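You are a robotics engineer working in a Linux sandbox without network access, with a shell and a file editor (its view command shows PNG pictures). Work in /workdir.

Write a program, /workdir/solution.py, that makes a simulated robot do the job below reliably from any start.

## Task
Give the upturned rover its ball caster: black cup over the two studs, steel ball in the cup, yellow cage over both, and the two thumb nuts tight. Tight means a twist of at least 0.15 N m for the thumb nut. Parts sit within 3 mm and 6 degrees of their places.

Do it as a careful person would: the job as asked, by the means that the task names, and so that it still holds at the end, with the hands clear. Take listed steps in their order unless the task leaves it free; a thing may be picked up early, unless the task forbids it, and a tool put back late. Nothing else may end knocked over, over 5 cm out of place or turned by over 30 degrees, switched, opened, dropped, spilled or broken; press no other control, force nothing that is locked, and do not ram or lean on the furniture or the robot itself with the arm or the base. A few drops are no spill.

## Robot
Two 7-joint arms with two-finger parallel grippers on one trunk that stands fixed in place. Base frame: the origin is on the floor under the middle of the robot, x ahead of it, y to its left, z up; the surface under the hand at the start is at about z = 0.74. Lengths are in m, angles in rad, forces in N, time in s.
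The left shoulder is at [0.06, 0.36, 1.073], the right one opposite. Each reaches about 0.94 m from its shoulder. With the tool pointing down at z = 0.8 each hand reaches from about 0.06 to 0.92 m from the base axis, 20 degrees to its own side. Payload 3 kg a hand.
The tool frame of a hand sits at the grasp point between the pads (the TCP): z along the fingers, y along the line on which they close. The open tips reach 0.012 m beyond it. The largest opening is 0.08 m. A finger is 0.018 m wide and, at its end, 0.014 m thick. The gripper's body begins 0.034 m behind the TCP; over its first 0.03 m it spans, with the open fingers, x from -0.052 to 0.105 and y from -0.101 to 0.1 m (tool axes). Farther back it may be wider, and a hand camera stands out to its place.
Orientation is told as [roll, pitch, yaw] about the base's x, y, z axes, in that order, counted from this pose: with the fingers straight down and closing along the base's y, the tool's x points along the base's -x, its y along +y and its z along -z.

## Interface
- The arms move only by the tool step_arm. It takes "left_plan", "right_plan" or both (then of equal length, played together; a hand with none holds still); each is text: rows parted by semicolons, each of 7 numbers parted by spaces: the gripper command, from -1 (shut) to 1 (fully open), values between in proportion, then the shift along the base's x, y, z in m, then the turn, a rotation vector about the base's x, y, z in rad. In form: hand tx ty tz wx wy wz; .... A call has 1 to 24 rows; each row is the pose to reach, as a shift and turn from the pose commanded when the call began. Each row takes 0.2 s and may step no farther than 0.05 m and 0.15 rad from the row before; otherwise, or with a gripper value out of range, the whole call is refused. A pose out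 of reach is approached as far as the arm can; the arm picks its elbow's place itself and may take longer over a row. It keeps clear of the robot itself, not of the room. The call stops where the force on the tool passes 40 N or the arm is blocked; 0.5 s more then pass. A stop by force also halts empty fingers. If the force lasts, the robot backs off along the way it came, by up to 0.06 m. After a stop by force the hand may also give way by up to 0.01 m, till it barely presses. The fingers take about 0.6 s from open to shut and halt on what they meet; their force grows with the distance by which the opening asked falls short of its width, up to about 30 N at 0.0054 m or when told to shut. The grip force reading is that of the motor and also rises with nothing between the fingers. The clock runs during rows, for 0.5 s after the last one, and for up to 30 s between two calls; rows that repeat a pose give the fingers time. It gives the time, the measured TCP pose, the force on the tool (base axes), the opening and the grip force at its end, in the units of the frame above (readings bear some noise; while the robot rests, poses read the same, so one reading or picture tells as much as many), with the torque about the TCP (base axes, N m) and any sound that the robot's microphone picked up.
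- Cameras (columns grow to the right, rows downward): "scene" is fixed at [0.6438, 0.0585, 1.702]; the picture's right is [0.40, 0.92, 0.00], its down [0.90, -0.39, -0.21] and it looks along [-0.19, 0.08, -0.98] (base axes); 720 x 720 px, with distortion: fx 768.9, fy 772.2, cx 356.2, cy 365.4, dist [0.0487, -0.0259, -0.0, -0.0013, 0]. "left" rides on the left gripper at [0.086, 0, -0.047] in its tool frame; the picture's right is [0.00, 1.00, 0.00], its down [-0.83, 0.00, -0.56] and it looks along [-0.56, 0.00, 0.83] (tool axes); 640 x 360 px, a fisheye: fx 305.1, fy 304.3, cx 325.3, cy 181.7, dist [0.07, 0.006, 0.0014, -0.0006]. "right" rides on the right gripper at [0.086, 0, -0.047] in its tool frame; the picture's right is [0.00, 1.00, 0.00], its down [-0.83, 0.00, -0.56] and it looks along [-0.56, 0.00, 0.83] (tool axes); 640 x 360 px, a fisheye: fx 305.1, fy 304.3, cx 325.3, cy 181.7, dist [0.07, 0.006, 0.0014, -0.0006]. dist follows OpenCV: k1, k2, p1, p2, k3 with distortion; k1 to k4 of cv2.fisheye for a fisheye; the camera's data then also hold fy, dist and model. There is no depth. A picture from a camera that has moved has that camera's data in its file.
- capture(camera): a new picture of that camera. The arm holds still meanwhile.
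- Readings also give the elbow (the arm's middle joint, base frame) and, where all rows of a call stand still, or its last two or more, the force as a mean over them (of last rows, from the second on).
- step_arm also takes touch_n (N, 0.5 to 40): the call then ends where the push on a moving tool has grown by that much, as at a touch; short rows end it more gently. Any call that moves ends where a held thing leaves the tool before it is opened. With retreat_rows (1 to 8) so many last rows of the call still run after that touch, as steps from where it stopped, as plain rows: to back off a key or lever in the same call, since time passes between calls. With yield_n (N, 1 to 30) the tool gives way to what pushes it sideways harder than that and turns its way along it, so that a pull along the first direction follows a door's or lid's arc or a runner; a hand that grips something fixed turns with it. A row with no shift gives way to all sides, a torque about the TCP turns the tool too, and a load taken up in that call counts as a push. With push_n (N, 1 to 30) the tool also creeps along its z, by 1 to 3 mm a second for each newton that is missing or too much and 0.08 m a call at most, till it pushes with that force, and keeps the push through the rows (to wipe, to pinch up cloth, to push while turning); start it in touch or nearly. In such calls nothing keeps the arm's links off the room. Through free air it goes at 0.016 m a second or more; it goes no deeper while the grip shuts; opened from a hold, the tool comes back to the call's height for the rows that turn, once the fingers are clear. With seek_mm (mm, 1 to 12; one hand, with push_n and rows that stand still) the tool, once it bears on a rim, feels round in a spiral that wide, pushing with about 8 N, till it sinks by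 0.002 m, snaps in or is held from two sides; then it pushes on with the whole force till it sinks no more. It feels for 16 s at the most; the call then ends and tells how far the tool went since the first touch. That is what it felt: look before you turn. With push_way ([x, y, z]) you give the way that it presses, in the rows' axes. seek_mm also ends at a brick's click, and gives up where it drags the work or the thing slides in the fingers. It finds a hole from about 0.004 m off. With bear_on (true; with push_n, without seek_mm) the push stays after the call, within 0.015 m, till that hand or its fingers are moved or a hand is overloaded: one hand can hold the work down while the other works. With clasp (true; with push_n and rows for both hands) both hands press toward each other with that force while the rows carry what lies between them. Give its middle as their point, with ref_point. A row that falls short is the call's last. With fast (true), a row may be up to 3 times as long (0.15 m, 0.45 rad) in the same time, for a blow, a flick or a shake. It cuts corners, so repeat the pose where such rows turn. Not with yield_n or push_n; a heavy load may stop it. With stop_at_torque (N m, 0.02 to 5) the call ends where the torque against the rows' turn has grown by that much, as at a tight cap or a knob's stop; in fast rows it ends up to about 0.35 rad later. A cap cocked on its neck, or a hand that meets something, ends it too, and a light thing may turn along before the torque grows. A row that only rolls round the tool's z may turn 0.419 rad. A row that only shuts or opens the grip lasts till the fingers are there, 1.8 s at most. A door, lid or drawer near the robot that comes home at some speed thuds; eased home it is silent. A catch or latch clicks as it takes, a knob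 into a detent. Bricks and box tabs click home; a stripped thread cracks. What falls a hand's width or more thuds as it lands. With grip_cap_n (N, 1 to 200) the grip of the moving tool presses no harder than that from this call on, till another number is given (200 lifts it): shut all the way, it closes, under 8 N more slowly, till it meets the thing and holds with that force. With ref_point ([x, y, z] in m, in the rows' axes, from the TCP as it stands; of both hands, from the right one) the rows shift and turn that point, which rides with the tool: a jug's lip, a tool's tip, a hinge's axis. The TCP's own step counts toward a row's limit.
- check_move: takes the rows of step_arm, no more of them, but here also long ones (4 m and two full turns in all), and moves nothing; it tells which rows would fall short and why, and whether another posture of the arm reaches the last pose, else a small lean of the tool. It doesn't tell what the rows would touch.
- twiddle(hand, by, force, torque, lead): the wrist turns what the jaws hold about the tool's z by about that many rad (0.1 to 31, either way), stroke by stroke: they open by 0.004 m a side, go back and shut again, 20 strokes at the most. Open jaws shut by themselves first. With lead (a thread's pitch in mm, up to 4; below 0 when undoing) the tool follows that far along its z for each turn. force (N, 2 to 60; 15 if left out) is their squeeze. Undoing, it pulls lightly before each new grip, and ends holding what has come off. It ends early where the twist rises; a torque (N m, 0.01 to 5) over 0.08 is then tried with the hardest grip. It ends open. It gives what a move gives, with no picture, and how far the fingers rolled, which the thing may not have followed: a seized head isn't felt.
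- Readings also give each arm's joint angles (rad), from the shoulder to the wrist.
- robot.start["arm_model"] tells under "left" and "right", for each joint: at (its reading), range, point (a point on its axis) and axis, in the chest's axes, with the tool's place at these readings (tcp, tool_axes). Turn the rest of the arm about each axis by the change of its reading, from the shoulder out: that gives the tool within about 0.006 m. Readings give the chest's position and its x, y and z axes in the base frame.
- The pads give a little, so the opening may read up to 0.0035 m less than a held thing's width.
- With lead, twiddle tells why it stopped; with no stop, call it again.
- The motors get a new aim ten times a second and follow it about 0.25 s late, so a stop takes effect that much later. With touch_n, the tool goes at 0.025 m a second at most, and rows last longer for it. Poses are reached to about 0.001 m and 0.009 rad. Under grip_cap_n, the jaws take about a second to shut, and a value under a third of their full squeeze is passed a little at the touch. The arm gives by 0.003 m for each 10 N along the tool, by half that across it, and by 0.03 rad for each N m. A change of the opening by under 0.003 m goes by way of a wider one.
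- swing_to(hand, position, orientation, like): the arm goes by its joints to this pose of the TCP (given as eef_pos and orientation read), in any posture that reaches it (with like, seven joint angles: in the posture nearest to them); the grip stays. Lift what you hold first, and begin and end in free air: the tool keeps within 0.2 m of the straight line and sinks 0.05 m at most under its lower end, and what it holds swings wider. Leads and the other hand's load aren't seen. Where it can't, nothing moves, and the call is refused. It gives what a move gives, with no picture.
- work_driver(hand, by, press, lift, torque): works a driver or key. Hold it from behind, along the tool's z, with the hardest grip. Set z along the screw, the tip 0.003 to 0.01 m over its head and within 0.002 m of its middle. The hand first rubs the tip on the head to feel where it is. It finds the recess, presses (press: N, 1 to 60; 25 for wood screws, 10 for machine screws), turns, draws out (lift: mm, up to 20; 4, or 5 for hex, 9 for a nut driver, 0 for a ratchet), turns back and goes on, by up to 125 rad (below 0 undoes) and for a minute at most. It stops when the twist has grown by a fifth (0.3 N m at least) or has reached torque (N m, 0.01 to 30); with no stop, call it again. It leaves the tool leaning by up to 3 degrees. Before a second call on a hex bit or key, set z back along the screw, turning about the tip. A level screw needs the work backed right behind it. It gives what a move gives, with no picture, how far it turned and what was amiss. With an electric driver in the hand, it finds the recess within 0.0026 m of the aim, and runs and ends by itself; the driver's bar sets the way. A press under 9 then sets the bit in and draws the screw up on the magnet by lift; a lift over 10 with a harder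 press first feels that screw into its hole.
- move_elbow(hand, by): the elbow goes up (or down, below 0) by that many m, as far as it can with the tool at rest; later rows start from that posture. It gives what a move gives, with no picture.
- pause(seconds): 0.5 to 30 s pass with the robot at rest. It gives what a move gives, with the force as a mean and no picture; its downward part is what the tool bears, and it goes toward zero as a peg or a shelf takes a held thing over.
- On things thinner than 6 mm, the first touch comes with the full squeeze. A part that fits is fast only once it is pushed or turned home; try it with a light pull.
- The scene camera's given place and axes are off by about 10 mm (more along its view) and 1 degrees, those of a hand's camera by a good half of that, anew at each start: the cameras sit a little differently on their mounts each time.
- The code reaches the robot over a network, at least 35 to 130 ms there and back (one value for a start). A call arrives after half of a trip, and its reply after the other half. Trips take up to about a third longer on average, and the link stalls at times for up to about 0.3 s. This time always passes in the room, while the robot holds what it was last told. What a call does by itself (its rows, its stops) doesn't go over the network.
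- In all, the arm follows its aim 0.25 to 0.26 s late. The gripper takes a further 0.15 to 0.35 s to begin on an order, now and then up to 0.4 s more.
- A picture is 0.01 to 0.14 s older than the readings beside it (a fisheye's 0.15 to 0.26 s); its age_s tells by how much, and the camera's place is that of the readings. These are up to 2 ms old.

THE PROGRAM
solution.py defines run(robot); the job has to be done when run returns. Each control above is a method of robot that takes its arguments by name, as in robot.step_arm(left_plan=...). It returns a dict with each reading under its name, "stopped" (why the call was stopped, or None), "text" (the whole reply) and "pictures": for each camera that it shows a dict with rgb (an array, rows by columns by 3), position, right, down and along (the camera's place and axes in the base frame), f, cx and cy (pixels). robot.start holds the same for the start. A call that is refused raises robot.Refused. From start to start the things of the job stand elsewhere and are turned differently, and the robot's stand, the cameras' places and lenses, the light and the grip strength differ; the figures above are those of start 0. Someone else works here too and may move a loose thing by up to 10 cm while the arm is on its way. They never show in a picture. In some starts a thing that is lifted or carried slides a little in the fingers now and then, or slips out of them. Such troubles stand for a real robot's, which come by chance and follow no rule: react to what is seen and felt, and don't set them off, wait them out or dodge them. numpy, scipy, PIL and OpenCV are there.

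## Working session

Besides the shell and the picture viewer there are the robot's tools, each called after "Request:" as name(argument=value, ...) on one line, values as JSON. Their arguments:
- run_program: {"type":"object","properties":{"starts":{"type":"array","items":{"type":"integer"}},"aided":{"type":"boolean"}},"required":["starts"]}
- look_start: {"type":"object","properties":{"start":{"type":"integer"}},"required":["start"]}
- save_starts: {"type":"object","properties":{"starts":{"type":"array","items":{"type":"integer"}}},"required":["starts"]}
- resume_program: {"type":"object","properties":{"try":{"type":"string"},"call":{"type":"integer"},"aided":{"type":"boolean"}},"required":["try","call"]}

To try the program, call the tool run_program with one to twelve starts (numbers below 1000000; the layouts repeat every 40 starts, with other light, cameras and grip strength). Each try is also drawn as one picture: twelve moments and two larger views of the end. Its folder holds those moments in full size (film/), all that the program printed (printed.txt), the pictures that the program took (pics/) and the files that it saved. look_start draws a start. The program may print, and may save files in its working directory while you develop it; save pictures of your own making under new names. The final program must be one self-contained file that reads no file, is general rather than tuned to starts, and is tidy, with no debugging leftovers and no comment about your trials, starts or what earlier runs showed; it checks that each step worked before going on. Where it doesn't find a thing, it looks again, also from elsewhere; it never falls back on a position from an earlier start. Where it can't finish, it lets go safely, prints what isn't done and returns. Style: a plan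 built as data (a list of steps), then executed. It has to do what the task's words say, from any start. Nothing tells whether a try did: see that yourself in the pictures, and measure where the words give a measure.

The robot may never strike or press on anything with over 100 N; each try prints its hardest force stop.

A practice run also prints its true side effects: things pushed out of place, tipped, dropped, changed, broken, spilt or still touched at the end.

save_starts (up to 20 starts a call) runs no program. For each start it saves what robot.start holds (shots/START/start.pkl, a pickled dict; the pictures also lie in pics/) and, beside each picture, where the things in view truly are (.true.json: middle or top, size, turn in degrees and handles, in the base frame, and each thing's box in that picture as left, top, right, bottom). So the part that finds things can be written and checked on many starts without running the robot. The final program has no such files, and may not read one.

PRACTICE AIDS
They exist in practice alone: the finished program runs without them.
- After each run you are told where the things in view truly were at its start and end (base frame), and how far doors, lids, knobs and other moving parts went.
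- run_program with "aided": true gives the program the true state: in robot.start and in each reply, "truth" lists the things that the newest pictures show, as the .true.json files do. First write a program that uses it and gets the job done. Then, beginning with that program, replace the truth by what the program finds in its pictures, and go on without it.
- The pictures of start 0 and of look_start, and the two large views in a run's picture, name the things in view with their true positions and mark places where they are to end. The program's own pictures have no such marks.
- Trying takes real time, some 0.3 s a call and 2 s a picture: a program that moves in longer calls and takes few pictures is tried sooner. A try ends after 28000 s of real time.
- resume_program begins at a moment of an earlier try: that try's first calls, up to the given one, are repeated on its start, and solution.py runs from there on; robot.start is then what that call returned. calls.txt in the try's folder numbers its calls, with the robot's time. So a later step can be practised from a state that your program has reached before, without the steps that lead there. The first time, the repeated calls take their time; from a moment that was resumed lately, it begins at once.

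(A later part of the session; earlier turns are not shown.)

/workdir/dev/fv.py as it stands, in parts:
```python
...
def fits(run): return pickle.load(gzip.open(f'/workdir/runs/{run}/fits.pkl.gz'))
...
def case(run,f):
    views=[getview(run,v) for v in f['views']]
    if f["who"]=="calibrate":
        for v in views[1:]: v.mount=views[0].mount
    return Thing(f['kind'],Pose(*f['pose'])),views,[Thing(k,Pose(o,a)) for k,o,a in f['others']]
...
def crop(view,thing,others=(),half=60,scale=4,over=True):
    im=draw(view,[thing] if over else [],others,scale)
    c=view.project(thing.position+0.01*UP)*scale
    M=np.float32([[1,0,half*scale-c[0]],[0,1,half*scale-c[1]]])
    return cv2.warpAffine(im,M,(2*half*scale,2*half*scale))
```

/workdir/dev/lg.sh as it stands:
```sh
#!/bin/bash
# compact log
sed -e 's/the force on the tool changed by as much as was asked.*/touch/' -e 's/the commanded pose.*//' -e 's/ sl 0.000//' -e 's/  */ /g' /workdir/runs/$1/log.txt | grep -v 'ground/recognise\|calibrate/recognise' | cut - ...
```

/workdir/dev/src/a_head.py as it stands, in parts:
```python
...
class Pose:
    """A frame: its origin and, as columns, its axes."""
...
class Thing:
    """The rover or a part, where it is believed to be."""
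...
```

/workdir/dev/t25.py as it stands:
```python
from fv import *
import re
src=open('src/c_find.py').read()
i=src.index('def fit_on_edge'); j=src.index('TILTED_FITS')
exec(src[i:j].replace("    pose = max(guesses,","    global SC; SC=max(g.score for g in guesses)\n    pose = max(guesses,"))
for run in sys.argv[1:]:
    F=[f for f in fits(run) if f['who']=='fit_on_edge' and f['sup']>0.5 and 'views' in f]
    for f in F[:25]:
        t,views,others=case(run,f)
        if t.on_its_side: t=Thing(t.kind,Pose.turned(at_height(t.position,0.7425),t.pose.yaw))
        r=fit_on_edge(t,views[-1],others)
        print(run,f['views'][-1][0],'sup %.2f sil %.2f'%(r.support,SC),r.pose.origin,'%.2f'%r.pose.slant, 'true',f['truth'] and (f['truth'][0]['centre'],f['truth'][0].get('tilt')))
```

```bash
cd /workdir/dev; ./lg.sh 028_start34 150 | sed -n '/put the cup/,$p' | awk '{k=1; for(i=1;i<=NF;i++) if($i=="sup" && $(i+1)<0.5) k=0; if(k) print}' | grep -v "rover \[" | head -30; python3 t25.py 028_start34 | cut -c1-130; python3 - <<'EOF'
from fv import *
run='028_start34'
F=[f for f in fits(run) if f['who']=='fit_on_edge' and f['sup']>0.5]
ims=[]
for f in F[:4]:
    t,views,others=case(run,f); ims.append(crop(views[-1],Thing('cup',Pose(*f['out'])),others,half=100,scale=2))
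cv2.imwrite('m1.png',np.hstack(ims))
EOF
```

```text
put the cup over the studs
 fit tilted/fit_propped cup ['132r'] sup 0.51 at [ 0.8177 -0.0811 0.8001] yaw -3.059 sl 0.613 moved [-37.7 -5.2 57.6] err [ 217.7 -349.1 60.1]
 fit tilted/fit_on_edge cup ['153r'] sup 0.73 at [ 0.4477 -0.2186 0.7712] yaw -1.540 sl 1.917 moved [ 14.9 -45.3 28.7] err [-152.3 -486.6 31.2]
 fit tilted/fit_propped cup ['209l'] sup 0.55 at [0.7797 0.241 0.7479] yaw 1.575 sl 0.081 moved [ 1.9 -11.7 5.4] err [179.7 -27. 7.9]
 fit tilted/fit_on_edge cup ['259l'] sup 0.88 at [0.6093 0.2745 0.7657] yaw -0.943 sl 1.874 moved [ 9.9 -0.3 23.2] err [ 9.3 6.5 25.7]
 fit recognise/recognise nut ['259l'] sup 0.84 at [0.6354 0.0406 0.7402] yaw 0.000 moved [ 0.6 -2.5 -2.3] err [ 0.4 -1.4 0.2]
 fit recognise/recognise cage ['263l'] sup 0.99 at [0.4746 0.284 0.7391] yaw 1.552 moved [-1.3 0.3 -3.4] err [-0.4 -1. -0.9]
 fit recognise/recognise nut ['263l'] sup 0.93 at [0.6353 0.0416 0.7415] yaw 0.000 moved [ 0.3 -0.6 -1. ] err [ 0.3 -0.4 1.5]
 fit recognise/recognise nut ['263l'] sup 0.75 at [0.7129 0.1964 0.7419] yaw 0.000 moved [-0.3 0.2 -0.6] err [-0.1 -0.6 1.9]
 set down at [0.6141 0.3046 0.7777]
 fit fetch/pick cup ['259l', '273l'] sup 0.90 at [0.6096 0.2744 0.7661] yaw -0.945 sl 1.871 moved [ 0.2 -0.1 0.4] err [ 9.6 6.4 26.1]
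 #156 t=293.6 ["stopped in row 5 (left hand): touch
 fit recognise/recognise cup ['300l'] sup 0.96 at [0.605 0.2877 0.7451] yaw 2.625 moved [-0.3 -0.1 2.6] err [ 0. -0.3 0.1]
 fit tilted/fit_propped cup ['300l'] sup 0.96 at [0.605 0.2877 0.7452] yaw 2.625 sl 0.003 moved [-0.3 -0.1 2.7] err [ 0. -0.3 0.2]
 fit recognise/recognise nut ['300l'] sup 0.92 at [0.6355 0.0412 0.7404] yaw 0.000 moved [ 0.7 -2.4 -2.1] err [ 0.5 -0.8 0.4]
 grasp #161 cup left cost 0.1 crowd 0.0 yaw -0.52 lean -0.00 direct True
 fit fetch/pick cup ['300l', '308l'] sup 0.91 at [0.6049 0.2878 0.745 ] yaw 2.624 sl 0.004 moved [-0.1 0.2 -0.1] err [-0.1 -0.2 -0. ]
 fit measure_grip/fit_in_hand cup ['319l'] sup 0.92 at [ 0.6657 -0.1409 0.8605] yaw 1.268 sl 0.009 moved [ 0.1 -0.7 0.3] err [-0.3 -0.9 0.5]
 #180 t=331.4 ["stopped in row 17 (left hand): touch
 fit install/shows_in_place cup ['334l'] sup 0.83 at [ 0.6644 -0.1409 0.7903] yaw 1.261 sl 0.009 moved [-0.2 0.4 0.3] err [-0.6 -0.9 0.3]
== #184 t=334.5
let go
== #186 t=336.7
leave the rover where it stood
== #186 t=336.7
take the hands away
The caster is fitted and both nuts are tight.
end 187 341.1Traceback (most recent call last):
  File "/workdir/dev/t25.py", line 12, in <module>
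    print(run,f['views'][-1][0],'sup %.2f sil %.2f'%(r.support,SC),r.pose.origin,'%.2f'%r.pose.slant, 'true',f['truth'] and (f['truth'][0]['centre'],f['truth'][0].get('tilt')))
                                                               ^^
NameError: name 'SC' is not defined
```

View /workdir/dev/m1.png

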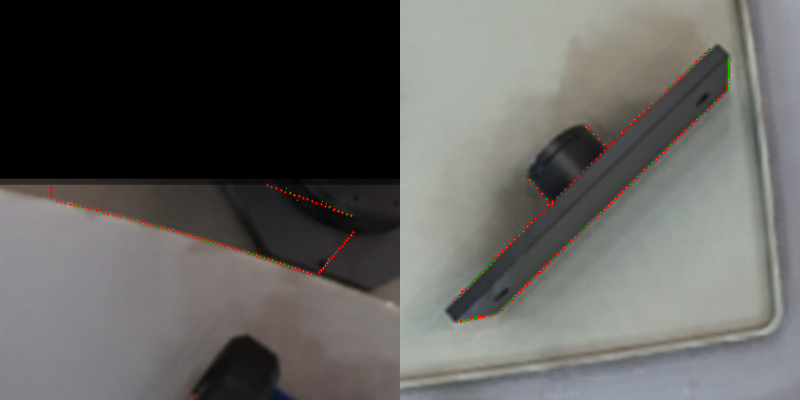

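```bash
cd /workdir && wc -l dev/src/*.py && cat dev/src/a_head.py dev/src/b_vision.py
```

```text
  224 dev/src/a_head.py
  333 dev/src/b_vision.py
  341 dev/src/c_find.py
  188 dev/src/d_hand.py
  183 dev/src/e_choose.py
  777 dev/src/f_job.py
 2046 total
"""Fit the ball caster to the upturned rover.

The cameras survey the table, models of the parts are fitted to the edges in close views,
and every approach is guarded by touch.  The job is a list of steps (see make_plan); each
step checks its own result and is tried again when it fails.
"""
import copy
from collections import namedtuple

import cv2
import numpy as np
from scipy.spatial.transform import Rotation

# ---------------------------------------------------------------- measures (m, rad, N)

TABLE_Z = 0.74
BOARD_HEIGHT = 0.005

# The rover's frame lies on its deck midway between the studs; x runs through both studs
# and y toward the motors.
DECK_HEIGHT, DECK_THICKNESS = 0.050, 0.007
DECK_HALF_WIDTH, DECK_FRONT, DECK_BACK = 0.071, -0.0297, 0.1322
STUD_X, STUD_RADIUS, STUD_HEIGHT = 0.052, 0.0029, 0.024
MOTOR_X, MOTOR_Y, MOTOR_HALF_X, MOTOR_HALF_Y, MOTOR_HEIGHT = 0.046, 0.1043, 0.0209, 0.0202, 0.0215
WHEEL_X, WHEEL_HALF_WIDTH, WHEEL_RADIUS, WHEEL_TOP = 0.088, 0.010, 0.038, 0.045

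# Cup, cage and nut have their frames in the middle of their undersides, the ball at its foot.
PLATE_HALF_LENGTH, PLATE_HALF_WIDTH, PLATE_THICKNESS = 0.0657, 0.0207, 0.0061
HOLE_RADIUS = 0.0036
Boss = namedtuple("Boss", "radius bore top")
BOSS = {"cup": Boss(0.0149, 0.0094, 0.024), "cage": Boss(0.0192, 0.0112, 0.036)}
NUT_RADIUS, NUT_BORE, NUT_HEIGHT = 0.0125, 0.0034, 0.013
BALL_RADIUS = 0.0125

PLATES = {"cup", "cage"}

SHOULDER = {"left": np.array([0.06, 0.36, 1.073]), "right": np.array([0.06, -0.36, 1.073])}
FULL_OPENING, FINGERTIP = 0.08, 0.012
UP = np.array([0.0, 0.0, 1.0])
YAWS = np.arange(24) * np.pi / 12


class Setback(Exception):
    """An action did not have the effect that it should have had."""


class Blocked(Setback):
    """A hand met something on its way to this pose."""

    def __init__(self, message, pose):
        super().__init__(message)
        self.pose = pose


class WrongWayUp(Setback):
    """A nut slides down its stud without taking the thread."""


# ---------------------------------------------------------------- geometry

def rotation(vector):
    return Rotation.from_rotvec(vector).as_matrix()


def rotation_vector(matrix):
    return Rotation.from_matrix(matrix).as_rotvec()


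def heading(angle):
    return np.stack([np.cos(angle), np.sin(angle), np.zeros_like(angle)], axis=-1)


def bearing(vector):
    return float(np.arctan2(vector[1], vector[0]))


def wrap(angle, period=2 * np.pi):
    return (angle + period / 2) % period - period / 2


def ramp(values, low, high):
    return np.clip((values - low) / (high - low), 0.0, 1.0)


def at_height(point, z):
    return np.array([point[0], point[1], z])


def flat_distance(a, b):
    return float(np.hypot(a[0] - b[0], a[1] - b[1]))


class Pose:
    """A frame: its origin and, as columns, its axes."""

    def __init__(self, origin, axes=None):
        self.origin = np.array(origin, float)
        self.axes = np.eye(3) if axes is None else axes

    @staticmethod
    def turned(origin, yaw, lean=0.0):
        """A frame turned about the vertical and then leant about its own y."""
        return Pose(origin, rotation(yaw * UP) @ rotation([0.0, lean, 0.0]))

    def __matmul__(self, other):
        return Pose(self.to_world(other.origin), self.axes @ other.axes)

    def inverse(self):
        return Pose(-self.axes.T @ self.origin, self.axes.T)

    def to_world(self, points):
        return np.asarray(points) @ self.axes.T + self.origin

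    def to_local(self, points):
        return (np.asarray(points) - self.origin) @ self.axes

    def nudged(self, change):
        """The frame shifted by change[:3] and turned by change[3:], in its own axes."""
        return self @ Pose(change[:3], rotation(change[3:]))

    def shifted(self, shift):
        return Pose(self.origin + shift, self.axes)

    @property
    def yaw(self):
        return bearing(self.axes[:, 0])

    @property
    def slant(self):
        return float(np.arccos(np.clip(self.axes[2, 2], -1.0, 1.0)))


def rolled(pose, angle):
    return pose @ Pose.turned(np.zeros(3), angle)


# ---------------------------------------------------------------- shapes

Solid = namedtuple("Solid", "x y half_x half_y bottom top is_round")


def box(x, y, half_x, half_y, bottom, top):
    return Solid(x, y, half_x, half_y, bottom, top, False)


def cylinder(x, y, radius, bottom, top):
    return Solid(x, y, radius, radius, bottom, top, True)


def sideways_distance(solid, x, y):
    """How far points lie outside the solid as seen from above (below 0: inside)."""
    if solid.is_round:
        return np.hypot(x - solid.x, y - solid.y) - solid.half_x
    return np.maximum(abs(x - solid.x) - solid.half_x, abs(y - solid.y) - solid.half_y)


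def solid_points(solid, spacing):
    """A lattice of points that fills a box or covers a cylinder's side."""
    spans = [(solid.x - solid.half_x, solid.x + solid.half_x),
             (solid.y - solid.half_y, solid.y + solid.half_y), (solid.bottom, solid.top)]
    ticks = [np.linspace(low, high, int((high - low) / spacing) + 2) for low, high in spans]
    if solid.is_round:
        rim = solid.half_x * heading(np.arange(16) * np.pi / 8) + (solid.x, solid.y, 0.0)
        return np.concatenate([rim + z * UP for z in ticks[2]])
    return np.stack(np.meshgrid(*ticks), axis=-1).reshape(-1, 3)


DECK = box(0.0, (DECK_FRONT + DECK_BACK) / 2, DECK_HALF_WIDTH, (DECK_BACK - DECK_FRONT) / 2,
           -DECK_THICKNESS, 0.0)
STUDS = [cylinder(side * STUD_X, 0.0, STUD_RADIUS, 0.0, STUD_HEIGHT) for side in (-1, 1)]
MOTORS = [box(side * MOTOR_X, MOTOR_Y, MOTOR_HALF_X, MOTOR_HALF_Y, 0.0, MOTOR_HEIGHT)
          for side in (-1, 1)]
WHEELS = [box(side * WHEEL_X, MOTOR_Y, WHEEL_HALF_WIDTH, WHEEL_RADIUS,
              WHEEL_TOP - 2 * WHEEL_RADIUS, WHEEL_TOP) for side in (-1, 1)]
PLATE = box(0.0, 0.0, PLATE_HALF_LENGTH, PLATE_HALF_WIDTH, 0.0, PLATE_THICKNESS)
SOLIDS = {
    "rover": [DECK, *STUDS, *MOTORS, *WHEELS],
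    "cup": [PLATE, cylinder(0.0, 0.0, BOSS["cup"].radius, PLATE_THICKNESS, BOSS["cup"].top)],
    "cage": [PLATE, cylinder(0.0, 0.0, BOSS["cage"].radius, PLATE_THICKNESS, BOSS["cage"].top)],
    "nut": [cylinder(0.0, 0.0, NUT_RADIUS, 0.0, NUT_HEIGHT)],
    "ball": [cylinder(0.0, 0.0, BALL_RADIUS, 0.0, 2 * BALL_RADIUS)],
}

# A hand's frame is at its grasp point; with the fingers down, z is up, the fingers close
# along y and the camera is on the side of -x.  The palm is a cross of body and camera mount.
PALM = [box(0.0, 0.0, 0.03, 0.101, 0.034, 0.064), box(-0.0265, 0.0, 0.0785, 0.027, 0.034, 0.064)]


def finger_solids(opening):
    return [box(0.0, side * (opening + thickness) / 2, 0.009, thickness / 2, bottom, top)
            for side in (-1, 1)
            for thickness, bottom, top in ((0.016, -FINGERTIP, 0.006), (0.024, 0.006, 0.034))]


class Thing:
    """The rover or a part, where it is believed to be."""

    def __init__(self, kind, pose):
        self.kind = kind
        self.pose = pose

    @property
    def position(self):
        return self.pose.origin

    @property
    def on_its_side(self):
        return self.pose.slant > 1.0

    def distance(self, points, with_space_below=False):
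        """How far points lie outside the thing, or outside it and all that it covers."""
        x, y, z = np.moveaxis(self.pose.to_local(points), -1, 0)
        distances = []
        for solid in SOLIDS[self.kind]:
            above = z - solid.top
            upright = above if with_space_below else np.maximum(above, solid.bottom - z)
            distances.append(np.maximum(sideways_distance(solid, x, y), upright))
        return np.min(distances, axis=0)


def middle(thing):
    return thing.pose.to_world([0.0, DECK.y if thing.kind == "rover" else 0.0, 0.0])


# ---------------------------------------------------------------- pictures

class Mount:
    """How a camera really sits, as a nudge from where it is said to sit."""

    def __init__(self):
        self.error = np.zeros(6)
        self.calibrated = False


class Grid:
    """Square cells over the table; rows run along x and columns along y."""

    def __init__(self, low, high, step):
        self.low, self.step = np.array(low[:2]), step
        ticks = [np.arange(low[axis], high[axis] + step / 2, step) for axis in (0, 1)]
        self.x, self.y = np.meshgrid(*ticks, indexing="ij")

    @staticmethod
    def around(centre, radius, step):
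        return Grid(centre - radius, centre + radius, step)

    def points(self, z):
        return np.stack([self.x, self.y, np.full_like(self.x, z)], axis=-1)

    def read(self, values, points):
        cells = np.rint((points[..., :2] - self.low) / self.step).astype(int)
        cells = np.clip(cells, 0, np.array(self.x.shape) - 1)
        return values[cells[..., 0], cells[..., 1]]

    def disc(self, radius):
        size = 2 * int(round(radius / self.step)) + 1
        return cv2.getStructuringElement(cv2.MORPH_ELLIPSE, (size, size))


class View:
    """A picture and the camera that took it."""

    def __init__(self, picture, mount):
        self.rgb = np.asarray(picture["rgb"], np.float32)
        self.lens = picture
        self.mount = mount
        self.stated_pose = Pose(picture["position"], np.column_stack(
            [picture["right"], picture["down"], picture["along"]]))
        self.usable = np.zeros(self.rgb.shape[:2], np.uint8)
        self.usable[3:-3, 3:-3] = 1

    @property
    def pose(self):
        return self.stated_pose.nudged(self.mount.error)

    def project(self, points, pose=None):
        x, y, z = np.moveaxis((pose or self.pose).to_local(points), -1, 0)
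        off_axis = np.hypot(x, y) + 1e-12
        angle = np.arctan2(off_axis, z)
        k = self.lens["dist"]
        if self.lens["model"] == "fisheye":
            angle = np.minimum(angle, 1.5)
            radius = angle * np.polyval([k[3], k[2], k[1], k[0], 1.0], angle ** 2)
        else:
            slope = np.tan(np.minimum(angle, 0.9))
            radius = slope * np.polyval([k[4], k[1], k[0], 1.0], slope ** 2)
        return np.stack([self.lens["cx"] + self.lens["f"] * radius * x / off_axis,
                         self.lens["cy"] + self.lens["fy"] * radius * y / off_axis], axis=-1)

    def colours(self, pixels):
        pixels = pixels.astype(np.float32)
        return cv2.remap(self.rgb, pixels[..., 0], pixels[..., 1], cv2.INTER_CUBIC,
                         borderMode=cv2.BORDER_REPLICATE).clip(0, 255)

    def shows(self, pixels):
        cells = np.clip(np.rint(pixels).astype(int), 0, np.array(self.usable.shape[::-1]) - 1)
        return self.usable[cells[..., 1], cells[..., 0]] > 0

    def without(self, pose, solids):
        """The same view, less the part of the picture that these solids cover."""
        view = copy.copy(self)
        view.usable = self.usable.copy()
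        for solid in solids:
            pixels = self.project(pose.to_world(solid_points(solid, 0.02)))
            hull = cv2.convexHull(np.rint(pixels).astype(np.int32))
            cv2.fillConvexPoly(view.usable, hull, 0)
            cv2.polylines(view.usable, [hull], True, 0, 5 if self.mount.calibrated else 40)
        return view

    def from_above(self, grid, z):
        """The picture laid onto a level grid, and which cells it shows."""
        pixels = self.project(grid.points(z))
        return self.colours(pixels), self.shows(pixels)


# ---------------------------------------------------------------- outlines

# An outline runs anticlockwise as the camera sees it.  Its cue weighs red, green and blue so
# that the inside exceeds the outside; with no cue any contrast will do.
Outline = namedtuple("Outline", "points tangents cues")
BLUE, YELLOW = np.array([-1.0, -0.3, 0.3]), np.array([0.6, 0.4, -1.0])
DARK, ANY = np.array([-0.15, -0.25, -0.6]), np.zeros(3)
EDGE_SPACING = 0.002


def outline(points, tangents, cue):
    return Outline(points, np.broadcast_to(tangents, points.shape),
                   np.broadcast_to(cue, points.shape))


def line(start, end, cue, trim):
    start, end = np.array(start), np.array(end)
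    length = np.linalg.norm(end - start)
    tangent = (end - start) / length
    along = np.linspace(trim, length - trim, max(2, int((length - 2 * trim) / EDGE_SPACING)))
    return outline(start + along[:, None] * tangent, tangent, cue)


def arc(centre, radius, cue, start=0.0, end=2 * np.pi):
    count = max(2, int((end - start) * max(radius / EDGE_SPACING * 1.3, 3.0)))
    angles = start + (np.arange(count) + 0.5) / count * (end - start)
    return outline(centre + radius * heading(angles), heading(angles + np.pi / 2), cue)


def box_outlines(solid, eye, cue, trim, with_creases=False):
    """The box's silhouette and, if asked for, the top edges of the sides that face the eye."""
    signs = np.array([(1, -1), (1, 1), (-1, 1), (-1, -1)])
    corners = signs * (solid.half_x, solid.half_y) + (solid.x, solid.y)
    over, under = eye[2] - solid.top, solid.bottom - eye[2]
    outlines = []
    for side, (start, end) in enumerate(zip(corners, np.roll(corners, -1, axis=0))):
        beyond = (eye[:2] - start) @ heading(side * np.pi / 2)[:2]
        first, last = (start, end) if beyond > 0 else (end, start)
        if (beyond > 0) != (under > 0):
            outlines.append(line([*first, solid.bottom], [*last, solid.bottom], cue, trim))
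        if (beyond > 0) != (over > 0):
            outlines.append(line([*last, solid.top], [*first, solid.top], cue, trim))
        if with_creases and beyond > 0.6 * over > 0:
            outlines.append(line([*start, solid.top], [*end, solid.top], ANY, trim))
    return outlines


def cylinder_outlines(solid, eye, cue, trim):
    """The far rim, the two flanks and the near foot."""
    foot, top = (np.array([solid.x, solid.y, z]) for z in (solid.bottom, solid.top))
    radius, toward, span = solid.half_x, bearing(eye - foot), flat_distance(eye, foot)
    if span <= radius:
        return [arc(top, radius, cue)]
    half = np.arccos(radius / span)
    right, left = radius * heading(toward + half), radius * heading(toward - half)
    return [arc(top, radius, cue, toward + half, toward - half + 2 * np.pi),
            line(foot + right, top + right, cue, trim), line(top + left, foot + left, cue, trim),
            arc(foot, radius, cue, toward - half, toward + half)]


def outlines_of(kind, eye):
    """The edges of a thing as seen from the eye, all in the thing's own frame."""
    if kind == "rover":
        parts = box_outlines(DECK, eye, BLUE, 0.004)
        for stud in STUDS:
            parts += cylinder_outlines(stud, eye, ANY, 0.002)[1:3]
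        for motor in MOTORS:
            parts += box_outlines(motor, eye, ANY, 0.008)
    elif kind == "nut":
        parts = cylinder_outlines(SOLIDS[kind][0], eye, YELLOW, 0.002)
        parts.append(arc(NUT_HEIGHT * UP, NUT_BORE, -YELLOW + 2 * DARK))
    else:
        cue = DARK if kind == "cup" else YELLOW
        parts = box_outlines(PLATE, eye, cue, 0.003, with_creases=True)
        parts += cylinder_outlines(SOLIDS[kind][1], eye, ANY, 0.002)[:3]
        parts.append(arc(BOSS[kind].top * UP, BOSS[kind].bore, ANY))
        parts += [arc(np.array([stud.x, 0.0, PLATE_THICKNESS]), HOLE_RADIUS, ANY)
                  for stud in STUDS]
    return Outline(*(np.concatenate(column) for column in zip(*parts)))


# ---------------------------------------------------------------- fitting models to edges

Edges = namedtuple("Edges", "view points pixels normals expected")
Fit = namedtuple("Fit", "pose support")
FAINTEST_EDGE = 0.05

# How far a fit may expect to move a thing along and about its own axes.
HELD_STILL = 1e-6
LEVEL = np.array([0.02, 0.02, HELD_STILL, HELD_STILL, HELD_STILL, 0.2])
UPRIGHT = np.array([0.02, 0.02, 0.002, HELD_STILL, HELD_STILL, 0.2])
LYING = np.array([0.01, 0.01, 0.0005, 0.02, 0.02, 0.2])
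FREE = np.array([0.01, 0.01, 0.005, 0.02, 0.02, 0.2])
TUMBLED = np.array([0.01, 0.01, 0.01, 0.1, 0.1, 0.2])
ON_RIM = np.array([0.002, 0.01, 0.01, 0.3, HELD_STILL, HELD_STILL])
PLATE_IN_HAND = np.array([0.002, 0.002, 0.002, 0.03, 0.02, 0.02])
NUT_IN_HAND = np.array([0.0005, 0.0002, 0.0005, HELD_STILL, 0.01, HELD_STILL])
MOUNT_SPREAD = np.array([0.006, 0.006, 0.006, 0.012, 0.012, 0.012])


def in_sight(points, eye, things):
    """Which points are hidden from the eye by none of the things."""
    steps = np.geomspace(0.002, 0.14, 36)
    rays = (eye - points) / np.linalg.norm(eye - points, axis=1, keepdims=True)
    path = points[:, None] + steps[:, None] * rays[:, None]
    seen = np.ones(len(points), bool)
    for thing in things:
        seen &= (thing.distance(path) > 0.02 * steps - 0.0004).all(axis=1)
    return seen


def find_edges(thing, view, others, reach):
    """The strongest edge within reach (pixels) across each visible point of the outlines."""
    eye = view.pose.origin
    model = outlines_of(thing.kind, thing.pose.to_local(eye))
    points = thing.pose.to_world(model.points)
    pixels = view.project(points)
    tangents = view.project(thing.pose.to_world(model.points + 1e-4 * model.tangents)) - pixels
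    stride = np.linalg.norm(tangents, axis=1, keepdims=True) + 1e-12
    tangents /= stride
    normals = np.column_stack([-tangents[:, 1], tangents[:, 0]])
    cued = model.cues.any(axis=1)
    visible = view.shows(pixels) & in_sight(points, eye, [thing, *others]) & (stride[:, 0] > 0.03)
    if reach > 3 and cued.any():
        visible &= cued

    offsets = np.arange(-reach - 1.0, reach + 1.1, 0.25)
    across = pixels[:, None] + offsets[:, None] * normals[:, None]
    profiles = np.mean([view.colours(across + side * tangents[:, None]) for side in (-1, 0, 1)], 0)
    steps = profiles[:, :-6] - profiles[:, 6:]
    offsets = offsets[3:-3]
    strength = np.where(cued[:, None], (steps * model.cues[:, None]).sum(axis=2),
                        np.sqrt((steps ** 2).mean(axis=2)))
    strength /= profiles.mean(axis=(1, 2))[:, None] + 30.0

    rows = np.arange(len(points))
    best = np.clip(strength.argmax(axis=1), 1, len(offsets) - 2)
    before, peak, after = (strength[rows, best + k] for k in (-1, 0, 1))
    found = visible & (peak > FAINTEST_EDGE) & (peak >= before) & (peak >= after)
    offset = offsets[best] + 0.125 * (before - after) / np.minimum(before - 2 * peak + after, -1e-9)
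    return Edges(view, model.points[found], (pixels + offset[:, None] * normals)[found],
                 normals[found], int(visible.sum()))


def fit(thing, views, spread, others=(), reaches=(9, 6, 3, 2, 2), apparent=None):
    """Move a thing's model onto the edges in the views, and tell how much of it the last shows.

    Given where the thing appears to be in each view, their common mount is corrected too.
    """
    mount, calibrate = views[0].mount, apparent is not None
    others = [other for other in others if flat_distance(other.position, thing.position) < 0.25]
    spread = np.concatenate([spread, MOUNT_SPREAD]) if calibrate else spread
    state = np.concatenate([np.zeros(6), mount.error]) if calibrate else np.zeros(6)

    def misfit(state):
        pose = thing.pose.nudged(state[:6])
        gaps = []
        for seen in edges:
            camera = seen.view.stated_pose.nudged(state[6:]) if calibrate else None
            pixels = seen.view.project(pose.to_world(seen.points), camera)
            gaps.append(((pixels - seen.pixels) * seen.normals).sum(axis=1))
        return np.concatenate(gaps)

    for reach in reaches:
        guesses, apparent = apparent or [thing.pose.nudged(state[:6])] * len(views), None
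        edges = [find_edges(Thing(thing.kind, guess), view, others, reach)
                 for guess, view in zip(guesses, views)]
        gaps = misfit(state)
        slopes = np.column_stack([(misfit(state + nudge) - gaps) / 1e-6
                                  for nudge in 1e-6 * np.eye(len(state))])
        change = np.zeros_like(state)
        for scale in np.geomspace(reach, max(0.6, reach / 5), 8):
            weighted = slopes.T / (1 + ((gaps + slopes @ change) / scale) ** 2)
            change = -np.linalg.solve(weighted @ slopes + np.diag(spread ** -2.0),
                                      weighted @ gaps + state / spread ** 2)
        state = state + change
        if calibrate:
            mount.error = state[6:]

    agreeing = abs(misfit(state)[sum(len(seen.points) for seen in edges[:-1]):]) < 1.0
    return Fit(thing.pose.nudged(state[:6]), float(agreeing.sum() / max(edges[-1].expected, 24)))


def close_fit(thing, views, spread, others=()):
    """Fit a thing that is seen from so near that its creases may be taken for its outline.

    Where the views cannot be reconciled, the last one decides.
    """
    first = fit(thing, views, spread, others, reaches=(12, 8, 5, 3, 2, 2))
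    nearby = [Thing(thing.kind, first.pose @ Pose(0.001 * heading(angle)))
              for angle in np.arange(4) * np.pi / 2]
    fits = [first] + [fit(guess, views, spread, others, reaches=(3, 2, 2)) for guess in nearby]
    if len(views) > 1 and max(result.support for result in fits) < 0.6:
        fits.append(close_fit(thing, views[-1:], spread, others))
    return max(fits, key=lambda result: result.support)


def ball_likeness(view, centres):
    """A ball has a faint rim; it mirrors calm ground below its horizon and lamps above it."""
    toward = view.pose.origin - centres.mean(axis=0)
    pixel = np.linalg.norm(toward) / view.lens["f"]
    toward /= np.linalg.norm(toward)
    across = np.cross(toward, [1.0, 1.0, 0.0])
    across /= np.linalg.norm(across)
    axes = np.array([across, np.cross(toward, across), toward])

    def shade(offsets):
        return np.log(view.colours(view.project(centres[:, None] + offsets)) + 12.0)

    rim = heading(np.arange(40) * np.pi / 20) @ axes
    inside, outside, beyond = (shade((BALL_RADIUS + k * pixel) * rim) for k in (-1, 1, 3))
    edge = abs(outside - inside).mean(axis=2) - abs(beyond - outside).mean(axis=2)

    disc = np.mgrid[-8:9, -8:9].reshape(2, -1).T / 8.0
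    disc = disc[np.linalg.norm(disc, axis=1) < 0.97]
    facing = np.sqrt(1 - (disc ** 2).sum(axis=1))
    normals = np.column_stack([disc, facing]) @ axes
    rise = 2 * facing * normals[:, 2] - toward[2]
    ground, room = rise < -0.1, rise > 0.05
    mirrored = shade(BALL_RADIUS * normals)
    mirrored -= np.median(mirrored[:, ground], axis=1, keepdims=True)
    odd, bright = ramp(abs(mirrored).max(axis=2), 0.1, 0.3), ramp(mirrored.min(axis=2), 0.15, 0.5)
    return (np.clip(edge / 0.1, -1, 1).mean(axis=1) + (0.27 * odd + 0.4 * bright)[:, room].mean(1)
            - (0.18 * odd + 1.5 * bright)[:, ground].mean(axis=1))


def fit_ball(ball, views):
    """Find the ball near its believed place in each view, and cross the lines of sight."""
    centre = ball.position + BALL_RADIUS * UP
    centres = Grid.around(centre, 0.01, 0.0006).points(centre[2]).reshape(-1, 3)
    rises = np.linspace(-0.008, 0.008, 33)
    tracks, supports = [], []
    for view in views:
        likeness = ball_likeness(view, centres)
        ray = centres[likeness.argmax()] - view.pose.origin
        tracks.append(view.pose.origin + ray + np.outer(rises / ray[2], ray) - BALL_RADIUS * UP)
        supports.append(likeness.max())
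    costs = np.var(tracks, axis=0).sum(axis=1) / 0.0006 ** 2 + (rises / 0.005) ** 2
    foot = tracks[-1][np.where(tracks[-1][:, 2] > TABLE_Z - 0.0003, costs, np.inf).argmin()]
    return Fit(Pose(foot, ball.pose.axes), float(min(supports)))
```

```bash
cd /workdir && cat dev/src/c_find.py
```

```text
# ---------------------------------------------------------------- finding things

Sighting = namedtuple("Sighting", "score pose")
Pattern = namedtuple("Pattern", "height step radius period least_score")
PATTERNS = {
    "rover": Pattern(DECK_HEIGHT, 0.004, 0.19, 2 * np.pi, 0.5),
    "cup": Pattern(0.008, 0.0025, 0.09, np.pi, 0.55),
    "cage": Pattern(0.008, 0.0025, 0.09, np.pi, 0.55),
    "nut": Pattern(0.010, 0.0015, 0.03, None, 0.65),
    "ball": Pattern(0.015, 0.0015, 0.03, None, 0.08),
}
TINT = {"cup": "dark", "cage": "yellow"}
LEAST_BALL_SCORE, LEAST_STRAY_BALL_SCORE = 0.85, 1.0
LEAST_SUPPORT = {"rover": 0.4, "cup": 0.5, "cage": 0.5, "nut": 0.35, "ball": 0.35}
LEAST_SILHOUETTE = 0.5

# How a stray plate may lie: how high its middle is over the table or deck, and its slope.
PROPPED = [(height, slope) for height in (0.004, 0.014, 0.025)
           for slope in (0.0, 0.2, -0.2, 0.45, -0.45) if 0.05 * abs(slope) < height + 0.007]


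def blurred(image, grid, width):
    return cv2.GaussianBlur(image, (0, 0), width / grid.step)


def shades(view, grid, z):
    """The view from above as logarithms, 0 for the colour of the bare table."""
    colours, shown = view.from_above(grid, z)
    pixels = np.log(view.rgb[::4, ::4].reshape(-1, 3) + 12.0)
    plain = pixels[np.ptp(pixels, axis=1) < 0.3]
    brightness = plain.mean(axis=1)
    table = np.median(plain[brightness >= np.median(brightness)], axis=0)
    return np.log(colours + 12.0) - table, shown


def tints(shade):
    """How surely each cell is blue, yellow or dark."""
    red, green, blue = np.moveaxis(shade, -1, 0)
    return {"blue": ramp(blue - np.maximum(red, green), 0.15, 0.4),
            "yellow": ramp(np.minimum(red, green) - blue, 0.3, 0.6),
            "dark": ramp(-shade.max(axis=-1), 0.35, 0.75)}


def contrast(shade, grid):
    """The change of shade over 2 mm at each cell."""
    smooth = blurred(shade, grid, 0.0008)
    slopes = np.gradient(smooth, grid.step, axis=(0, 1))
    return 0.002 * np.sqrt((slopes[0] ** 2 + slopes[1] ** 2).mean(axis=-1))


def sharpness(view, grid):
    """How much fine detail the picture has at each cell of the table."""
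    shade = np.log(view.rgb + 12.0)
    detail = abs(cv2.GaussianBlur(shade, (0, 0), 0.9) - cv2.GaussianBlur(shade, (0, 0), 2.2))
    detail = cv2.dilate(detail.mean(axis=2), np.ones((3, 3)))
    pixels = view.project(grid.points(TABLE_Z + BOARD_HEIGHT)).astype(np.float32)
    return cv2.remap(detail, pixels[..., 0], pixels[..., 1], cv2.INTER_LINEAR)


def template(kind, x, y, on_deck):
    """Weights by tint that add up to about 1 on the thing and to 0 on an even ground."""
    def mean_of(region):
        return region / region.sum()

    def band(solid, inner, outer):
        distance = sideways_distance(solid, x, y)
        return (inner < distance) & (distance < outer)

    if kind == "rover":
        motors, wheels = (np.any([band(solid, -1, -0.002) for solid in solids], axis=0)
                          for solids in (MOTORS, WHEELS))
        deck = band(DECK, -1, -0.002) & ~motors & (y > PLATE_HALF_WIDTH + 0.005)
        around = band(DECK, 0.004, 0.02)
        return {"blue": mean_of(deck) - 0.4 * mean_of(motors) - 0.6 * mean_of(around),
                "dark": 0.25 * (mean_of(wheels) - mean_of(motors))}
    solid = SOLIDS[kind][0]
    if kind == "nut":
        around = mean_of(band(solid, 0.005, 0.013))
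        yellow = mean_of(band(solid, -0.008, -0.001)) - 1.5 * around
        return {"yellow": yellow} if on_deck else {"yellow": yellow, "blue": -around}
    inside = band(solid, -1, -0.002) & (np.hypot(x, y) > BOSS[kind].radius)
    ends = abs(x) > PLATE_HALF_LENGTH
    around = band(solid, 0.003, 0.013)
    weights = mean_of(inside) - 0.6 * mean_of(around & ~ends) - 0.4 * mean_of(around & ends)
    return {TINT[kind]: weights}


def template_scores(kind, shade, shown, grid, on_deck):
    """For each cell, the best match of the thing's template and the yaw that gives it."""
    pattern = PATTERNS[kind]
    layers = {name: np.where(shown, layer, 0.3).astype(np.float32)
              for name, layer in tints(shade).items()}
    half = int(pattern.radius / grid.step)
    x, y = np.mgrid[-half:half + 1, -half:half + 1] * grid.step
    yaws = np.arange(0.0, pattern.period, np.pi / 40) if pattern.period else np.zeros(1)
    scores = []
    for yaw in yaws:
        weights = template(kind, x * np.cos(yaw) + y * np.sin(yaw),
                           y * np.cos(yaw) - x * np.sin(yaw), on_deck)
        scores.append(sum(cv2.filter2D(layers[name], -1, kernel.astype(np.float32))
                          for name, kernel in weights.items()))
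    return np.max(scores, axis=0), yaws[np.argmax(scores, axis=0)]


def ball_scores(shade, shown, grid, strayed):
    """The ball is a small, cool glint among reflections, on a calm and light ground.

    A ball that has strayed may have rolled against something, so one calm side will do.
    """
    half = int(PATTERNS["ball"].radius / grid.step)
    x, y = np.mgrid[-half:half + 1, -half:half + 1] * grid.step
    radius = np.hypot(x, y)

    def mean(image, inner, outer, side=True):
        ring = ((inner <= radius) & (radius < outer) & side).astype(np.float32)
        return cv2.filter2D(image.astype(np.float32), -1, ring / ring.sum())

    red, green, blue = np.moveaxis(shade, -1, 0)
    busy = ramp(contrast(shade, grid), 0.05, 0.15)
    painted = ramp(np.maximum(abs(red - green), red - blue), 0.2, 0.4)
    cool = blurred(blue + 0.7 * (blue - red), grid, 0.0015)
    ground = cv2.medianBlur(np.uint8(100 + 50 * cool.clip(-2, 3)), 2 * half + 1) / 50.0 - 2
    glint = cv2.dilate(cool, grid.disc(0.009)) - ground
    sides = [x * way[0] + y * way[1] > 0 for way in heading(YAWS[::3])] if strayed else [True]
    unrest = np.min([mean(np.maximum(busy, painted), 0.017, 0.022, side) for side in sides], axis=0)
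    score = (ramp(glint, 0.15, 0.65) * mean(busy, 0.0, 0.011) - 1.5 * unrest
             - 1.5 * mean(painted, 0.0, 0.011) - ramp(-ground, 0.55, 1.0))
    return np.where(mean(shown, 0.0, 0.02) > 0.98, score, 0.0), np.zeros_like(score)


def sightings(kind, view, low, high, strayed=False, on_deck=False):
    """Where a thing of this kind seems to stand between two corners of the table, best first."""
    pattern = PATTERNS[kind]
    floor = TABLE_Z + (DECK_HEIGHT if on_deck else 0.0)
    grid = Grid(low - pattern.radius, high + pattern.radius, pattern.step)
    shade, shown = shades(view, grid, floor + pattern.height)
    if kind == "ball":
        scores, yaws = ball_scores(shade, shown, grid, strayed)
    else:
        scores, yaws = template_scores(kind, shade, shown, grid, on_deck)
    scores[(grid.x < low[0]) | (grid.x > high[0]) | (grid.y < low[1]) | (grid.y > high[1])] = 0.0
    z = floor + (DECK_HEIGHT if kind == "rover" else 0.0 if on_deck else BOARD_HEIGHT / 2)
    least_score = pattern.least_score * (0.7 if strayed else 1.0)
    found = []
    while scores.max() > least_score and len(found) < (12 if strayed else 6):
        cell = np.unravel_index(scores.argmax(), scores.shape)
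        span = np.hypot(grid.x - grid.x[cell], grid.y - grid.y[cell])
        weights = np.maximum(scores - 0.9 * scores[cell], 0.0) * (span < 0.01)
        centre = [np.average(grid.x, weights=weights), np.average(grid.y, weights=weights), z]
        found.append(Sighting(float(scores[cell]), Pose.turned(centre, yaws[cell])))
        scores[span < 0.75 * pattern.radius] = 0.0
    if kind == "ball":
        fits = [fit_ball(Thing(kind, seen.pose), [view]) for seen in found]
        found = [Sighting(seen.score + result.support, result.pose)
                 for seen, result in zip(found, fits)]
        found = [seen for seen in found
                 if seen.score > (LEAST_STRAY_BALL_SCORE if strayed else LEAST_BALL_SCORE)]
    return sorted(found, key=lambda seen: -seen.score)


def new_sightings(kind, view, low, high, known, strayed):
    """The sightings that the known things do not explain; a stray part may be on the deck."""
    rovers = [thing for thing in known if thing.kind == "rover"]
    found = [seen for seen in sightings(kind, view, low, high, strayed)
             if in_sight(seen.pose.origin[None] + 0.012 * UP, view.pose.origin, rovers)[0]]
    if strayed and kind != "ball":
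        for thing in known:
            if kind == "nut" and thing.kind == "cage":
                view = view.without(thing.pose, SOLIDS["cage"])
        found += [seen for seen in sightings(kind, view, low, high, strayed, on_deck=True)
                  if rovers[0].distance(seen.pose.origin) < 0.01]
    return [seen for seen in sorted(found, key=lambda seen: -seen.score)
            if all(flat_distance(seen.pose.origin, thing.position) > 0.018
                   for thing in known if thing.kind == kind)]


def fit_propped(plate, view, others):
    """Fit a plate that may rest on something or lean against it."""
    def best(guesses):
        fits = [fit(Thing(plate.kind, guess), [view], TUMBLED, others) for guess in guesses]
        return max(fits, key=lambda result: result.support
                   * (result.pose.origin[2] > plate.position[2] - 0.008))

    ray = plate.position + PATTERNS[plate.kind].height * UP - view.pose.origin
    sloped = best(Pose.turned(plate.position + ray * height / ray[2], plate.pose.yaw, slope)
                  for height, slope in PROPPED)
    return best(sloped.pose.nudged([0.0, 0.0, 0.0, roll, 0.0, 0.0])
                for roll in np.linspace(-0.45, 0.45, 7))


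def fit_on_rim(nut, view, others):
    """Fit a nut that stands on its rim; the face toward the camera counts as its top."""
    centre = nut.position + NUT_RADIUS * UP
    toward = bearing(view.pose.origin - centre)
    guesses = [Pose.turned(centre, toward + turn, np.pi / 2) @ Pose(-NUT_HEIGHT / 2 * UP)
               for turn in np.linspace(-1.4, 1.4, 8)]
    return max((fit(Thing("nut", guess), [view], ON_RIM, others) for guess in guesses),
               key=lambda result: result.support)


def fit_on_edge(plate, view, others):
    """Fit a plate that lies on one of its long edges, starting from its best silhouette."""
    centre = plate.position + PLATE_HALF_WIDTH * UP
    grid = Grid.around(centre, 0.13, 0.002)
    shade, shown = shades(view, grid, centre[2])
    layer = np.float32(tints(shade)[TINT[plate.kind]] * shown)
    guesses = []
    for turn in np.add.outer([0.0, np.pi], np.linspace(-0.3, 0.3, 7)).ravel():
        pose = Pose.turned(centre, plate.pose.yaw + turn).nudged([0, 0, 0, np.pi / 2, 0, 0])
        covered = shown & ~view.without(pose, SOLIDS[plate.kind]).from_above(grid, centre[2])[1]
        around = (cv2.dilate(np.uint8(covered), grid.disc(0.008)) > 0) & ~covered
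        weights = covered / max(1, covered.sum()) - around / max(1, around.sum())
        scores = cv2.filter2D(layer, -1, np.float32(weights))
        cell = np.unravel_index(scores.argmax(), scores.shape)
        guesses.append(Sighting(scores[cell], Pose(grid.points(centre[2])[cell], pose.axes)))
    score, pose = max(guesses, key=lambda guess: guess.score)
    if score < LEAST_SILHOUETTE:
        return Fit(pose, 0.0)
    fits = [fit(Thing(plate.kind, pose.nudged([0.0, rise, 0.0, roll, 0.0, 0.0])), [view], TUMBLED,
                others) for rise in (0.0, 0.008) for roll in (-0.3, 0.0, 0.3)]
    return max(fits, key=lambda result: result.support
               * (result.pose.origin[2] > centre[2] - 0.008))


TILTED_FITS = {"cup": (fit_propped, fit_on_edge), "cage": (fit_propped, fit_on_edge),
               "nut": (fit_on_rim,)}


def nut_slide(nut, view):
    """How far a nut has slid down in the fingers, as its dark bore shows."""
    slides = np.arange(-0.002, 0.012, 0.0005)
    tops = nut.pose.to_world(NUT_HEIGHT * UP) - slides[:, None] * UP
    bore, face = (view.colours(view.project(tops[:, None] + radius * heading(YAWS))).sum(axis=-1)
                  for radius in (0.6 * NUT_BORE, 2 * NUT_BORE))
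    return slides[np.argmax(np.percentile(face + 30, 30, axis=1) / (bore + 30).mean(axis=1))]


def fit_in_hand(part, view):
    """Fit a held part, which may have slid down or turned in the fingers."""
    if part.kind == "nut":
        slid = Thing("nut", part.pose.shifted(-nut_slide(part, view) * UP))
        return max(Fit(slid.pose, LEAST_SUPPORT["nut"]), close_fit(slid, [view], NUT_IN_HAND),
                   key=lambda result: result.support)
    fits = []
    for slide, turn in [(slide, turn) for slide in (0.0, 0.006) for turn in (0.0, -0.1, 0.1)]:
        guess = Thing(part.kind, rolled(part.pose, turn).shifted(-slide * UP))
        fits.append(close_fit(guess, [view], PLATE_IN_HAND))
        if fits[-1].support > 0.75:
            break
    return max(fits, key=lambda result: result.support)


def recognise(thing, view, radius, others, spread, strayed=False):
    """The pose of a thing within the radius of where it is believed to be, if it shows there."""
    period = PATTERNS[thing.kind].period
    found = new_sightings(thing.kind, view, thing.position - radius, thing.position + radius,
                          others, strayed)
    found.sort(key=lambda seen: 2 * flat_distance(seen.pose.origin, thing.position) - seen.score)
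    for sighting in found[:3]:
        if thing.kind == "ball":
            return sighting.pose
        turn = wrap(sighting.pose.yaw - thing.pose.yaw, period) if period else 0.0
        guess = Thing(thing.kind, Pose.turned(sighting.pose.origin, thing.pose.yaw + turn))
        result = fit(guess, [view], spread, others)
        for fit_tilted in TILTED_FITS[thing.kind] if strayed else ():
            tilted = fit_tilted(guess, view, others)
            if tilted.support > max(result.support, LEAST_SUPPORT[thing.kind]) + 0.1:
                result = tilted
        if result.support >= LEAST_SUPPORT[thing.kind]:
            return result.pose
    return None


def tinted_share(plate, view):
    """How much of a level plate shows in the plate's own colour."""
    grid = Grid.around(plate.position, PLATE_HALF_LENGTH, 0.002)
    z = plate.position[2] + PLATE_THICKNESS / 2
    shade, shown = shades(view, grid, z)
    shown &= plate.distance(grid.points(z)) < -0.002
    return tints(shade)[TINT[plate.kind]][shown].sum() / max(1, shown.sum())


def ball_shows_in_cup(view, foot):
    """Whether the cup's mouth holds something that is neither black nor the deck's blue."""
    grid = Grid.around(foot, 0.005, 0.0005)
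    shade, shown = shades(view, grid, foot[2] + 1.7 * BALL_RADIUS)
    return (shown & (shade.max(axis=-1) > -0.45) & (tints(shade)["blue"] < 0.5)).mean() > 0.2


def table_edge(roughness, shown, grid, things):
    """How far each cell lies inside the table's near edge: the last long line before the things."""
    nearest = min((thing.position for thing in things), key=lambda position: position[0])
    across = grid.y[0] - nearest[1]
    slopes = np.linspace(-0.15, 0.15, 31)[:, None]
    roughness = cv2.dilate(roughness, grid.disc(grid.step))
    for x in np.arange(nearest[0] - 0.008, nearest[0] - 0.16, -grid.step):
        lines = np.stack(np.broadcast_arrays(x + slopes * across, grid.y[0]), axis=-1)
        seen = grid.read(shown, lines)
        shares = (seen & (grid.read(roughness, lines) > 0.035)).sum(axis=1) / seen.sum(1).clip(150)
        if shares.max() > 0.75:
            return grid.x - x - slopes[shares.argmax()] * (grid.y - nearest[1])
    return grid.x - nearest[0] + 0.015


class Ground:
    """What one view tells about the table between the known things.

    The spot of a part that is about to be lifted counts as bare.
    """

    LOW_CLUTTER, BULKY_CLUTTER = 0.012, 0.043

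    def __init__(self, view, centre, things, lifted=None):
        self.grid = grid = Grid.around(centre, 0.36, 0.002)
        shade, in_picture = shades(view, grid, TABLE_Z + BOARD_HEIGHT)
        shown, vacated, taken = in_picture.copy(), False, np.zeros_like(in_picture)
        for thing in things:
            rest = view.without(thing.pose, SOLIDS[thing.kind])
            hidden = in_picture & ~rest.from_above(grid, TABLE_Z + BOARD_HEIGHT)[1]
            shown &= ~hidden
            if thing is lifted:
                vacated = cv2.dilate(np.uint8(hidden), grid.disc(0.006)) > 0
            else:
                taken |= thing.distance(grid.points(TABLE_Z), with_space_below=True) < 0.01
        roughness = contrast(shade, grid)
        odd = (np.ptp(shade, axis=-1) > 0.5) | (shade.max(axis=-1) < -0.75)
        rough = np.uint8(shown & ((roughness > 0.07) | odd) | ~in_picture)
        bulky = cv2.morphologyEx(rough, cv2.MORPH_CLOSE, grid.disc(0.012))
        bulky = cv2.morphologyEx(bulky, cv2.MORPH_OPEN, grid.disc(0.02))
        self.heights = TABLE_Z + np.maximum(self.LOW_CLUTTER * rough, self.BULKY_CLUTTER * bulky)
        self.certainty = np.maximum(ramp(sharpness(view, grid), 0.0, 0.08) ** 2, odd | (bulky > 0))
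        self.inland = table_edge(roughness, shown, grid, things)
        bare = (shown & (rough == 0) | vacated) & (bulky == 0) & (self.inland > 0)
        self.room = cv2.distanceTransform(np.uint8(bare & ~taken), cv2.DIST_L2, 5) * grid.step

    def under(self, points):
        """How likely points are to be inside something rather than in a soft shadow or in air."""
        inside = points[..., 2] < self.grid.read(self.heights, points)
        return inside * np.maximum(0.1, self.grid.read(self.certainty, points))
```

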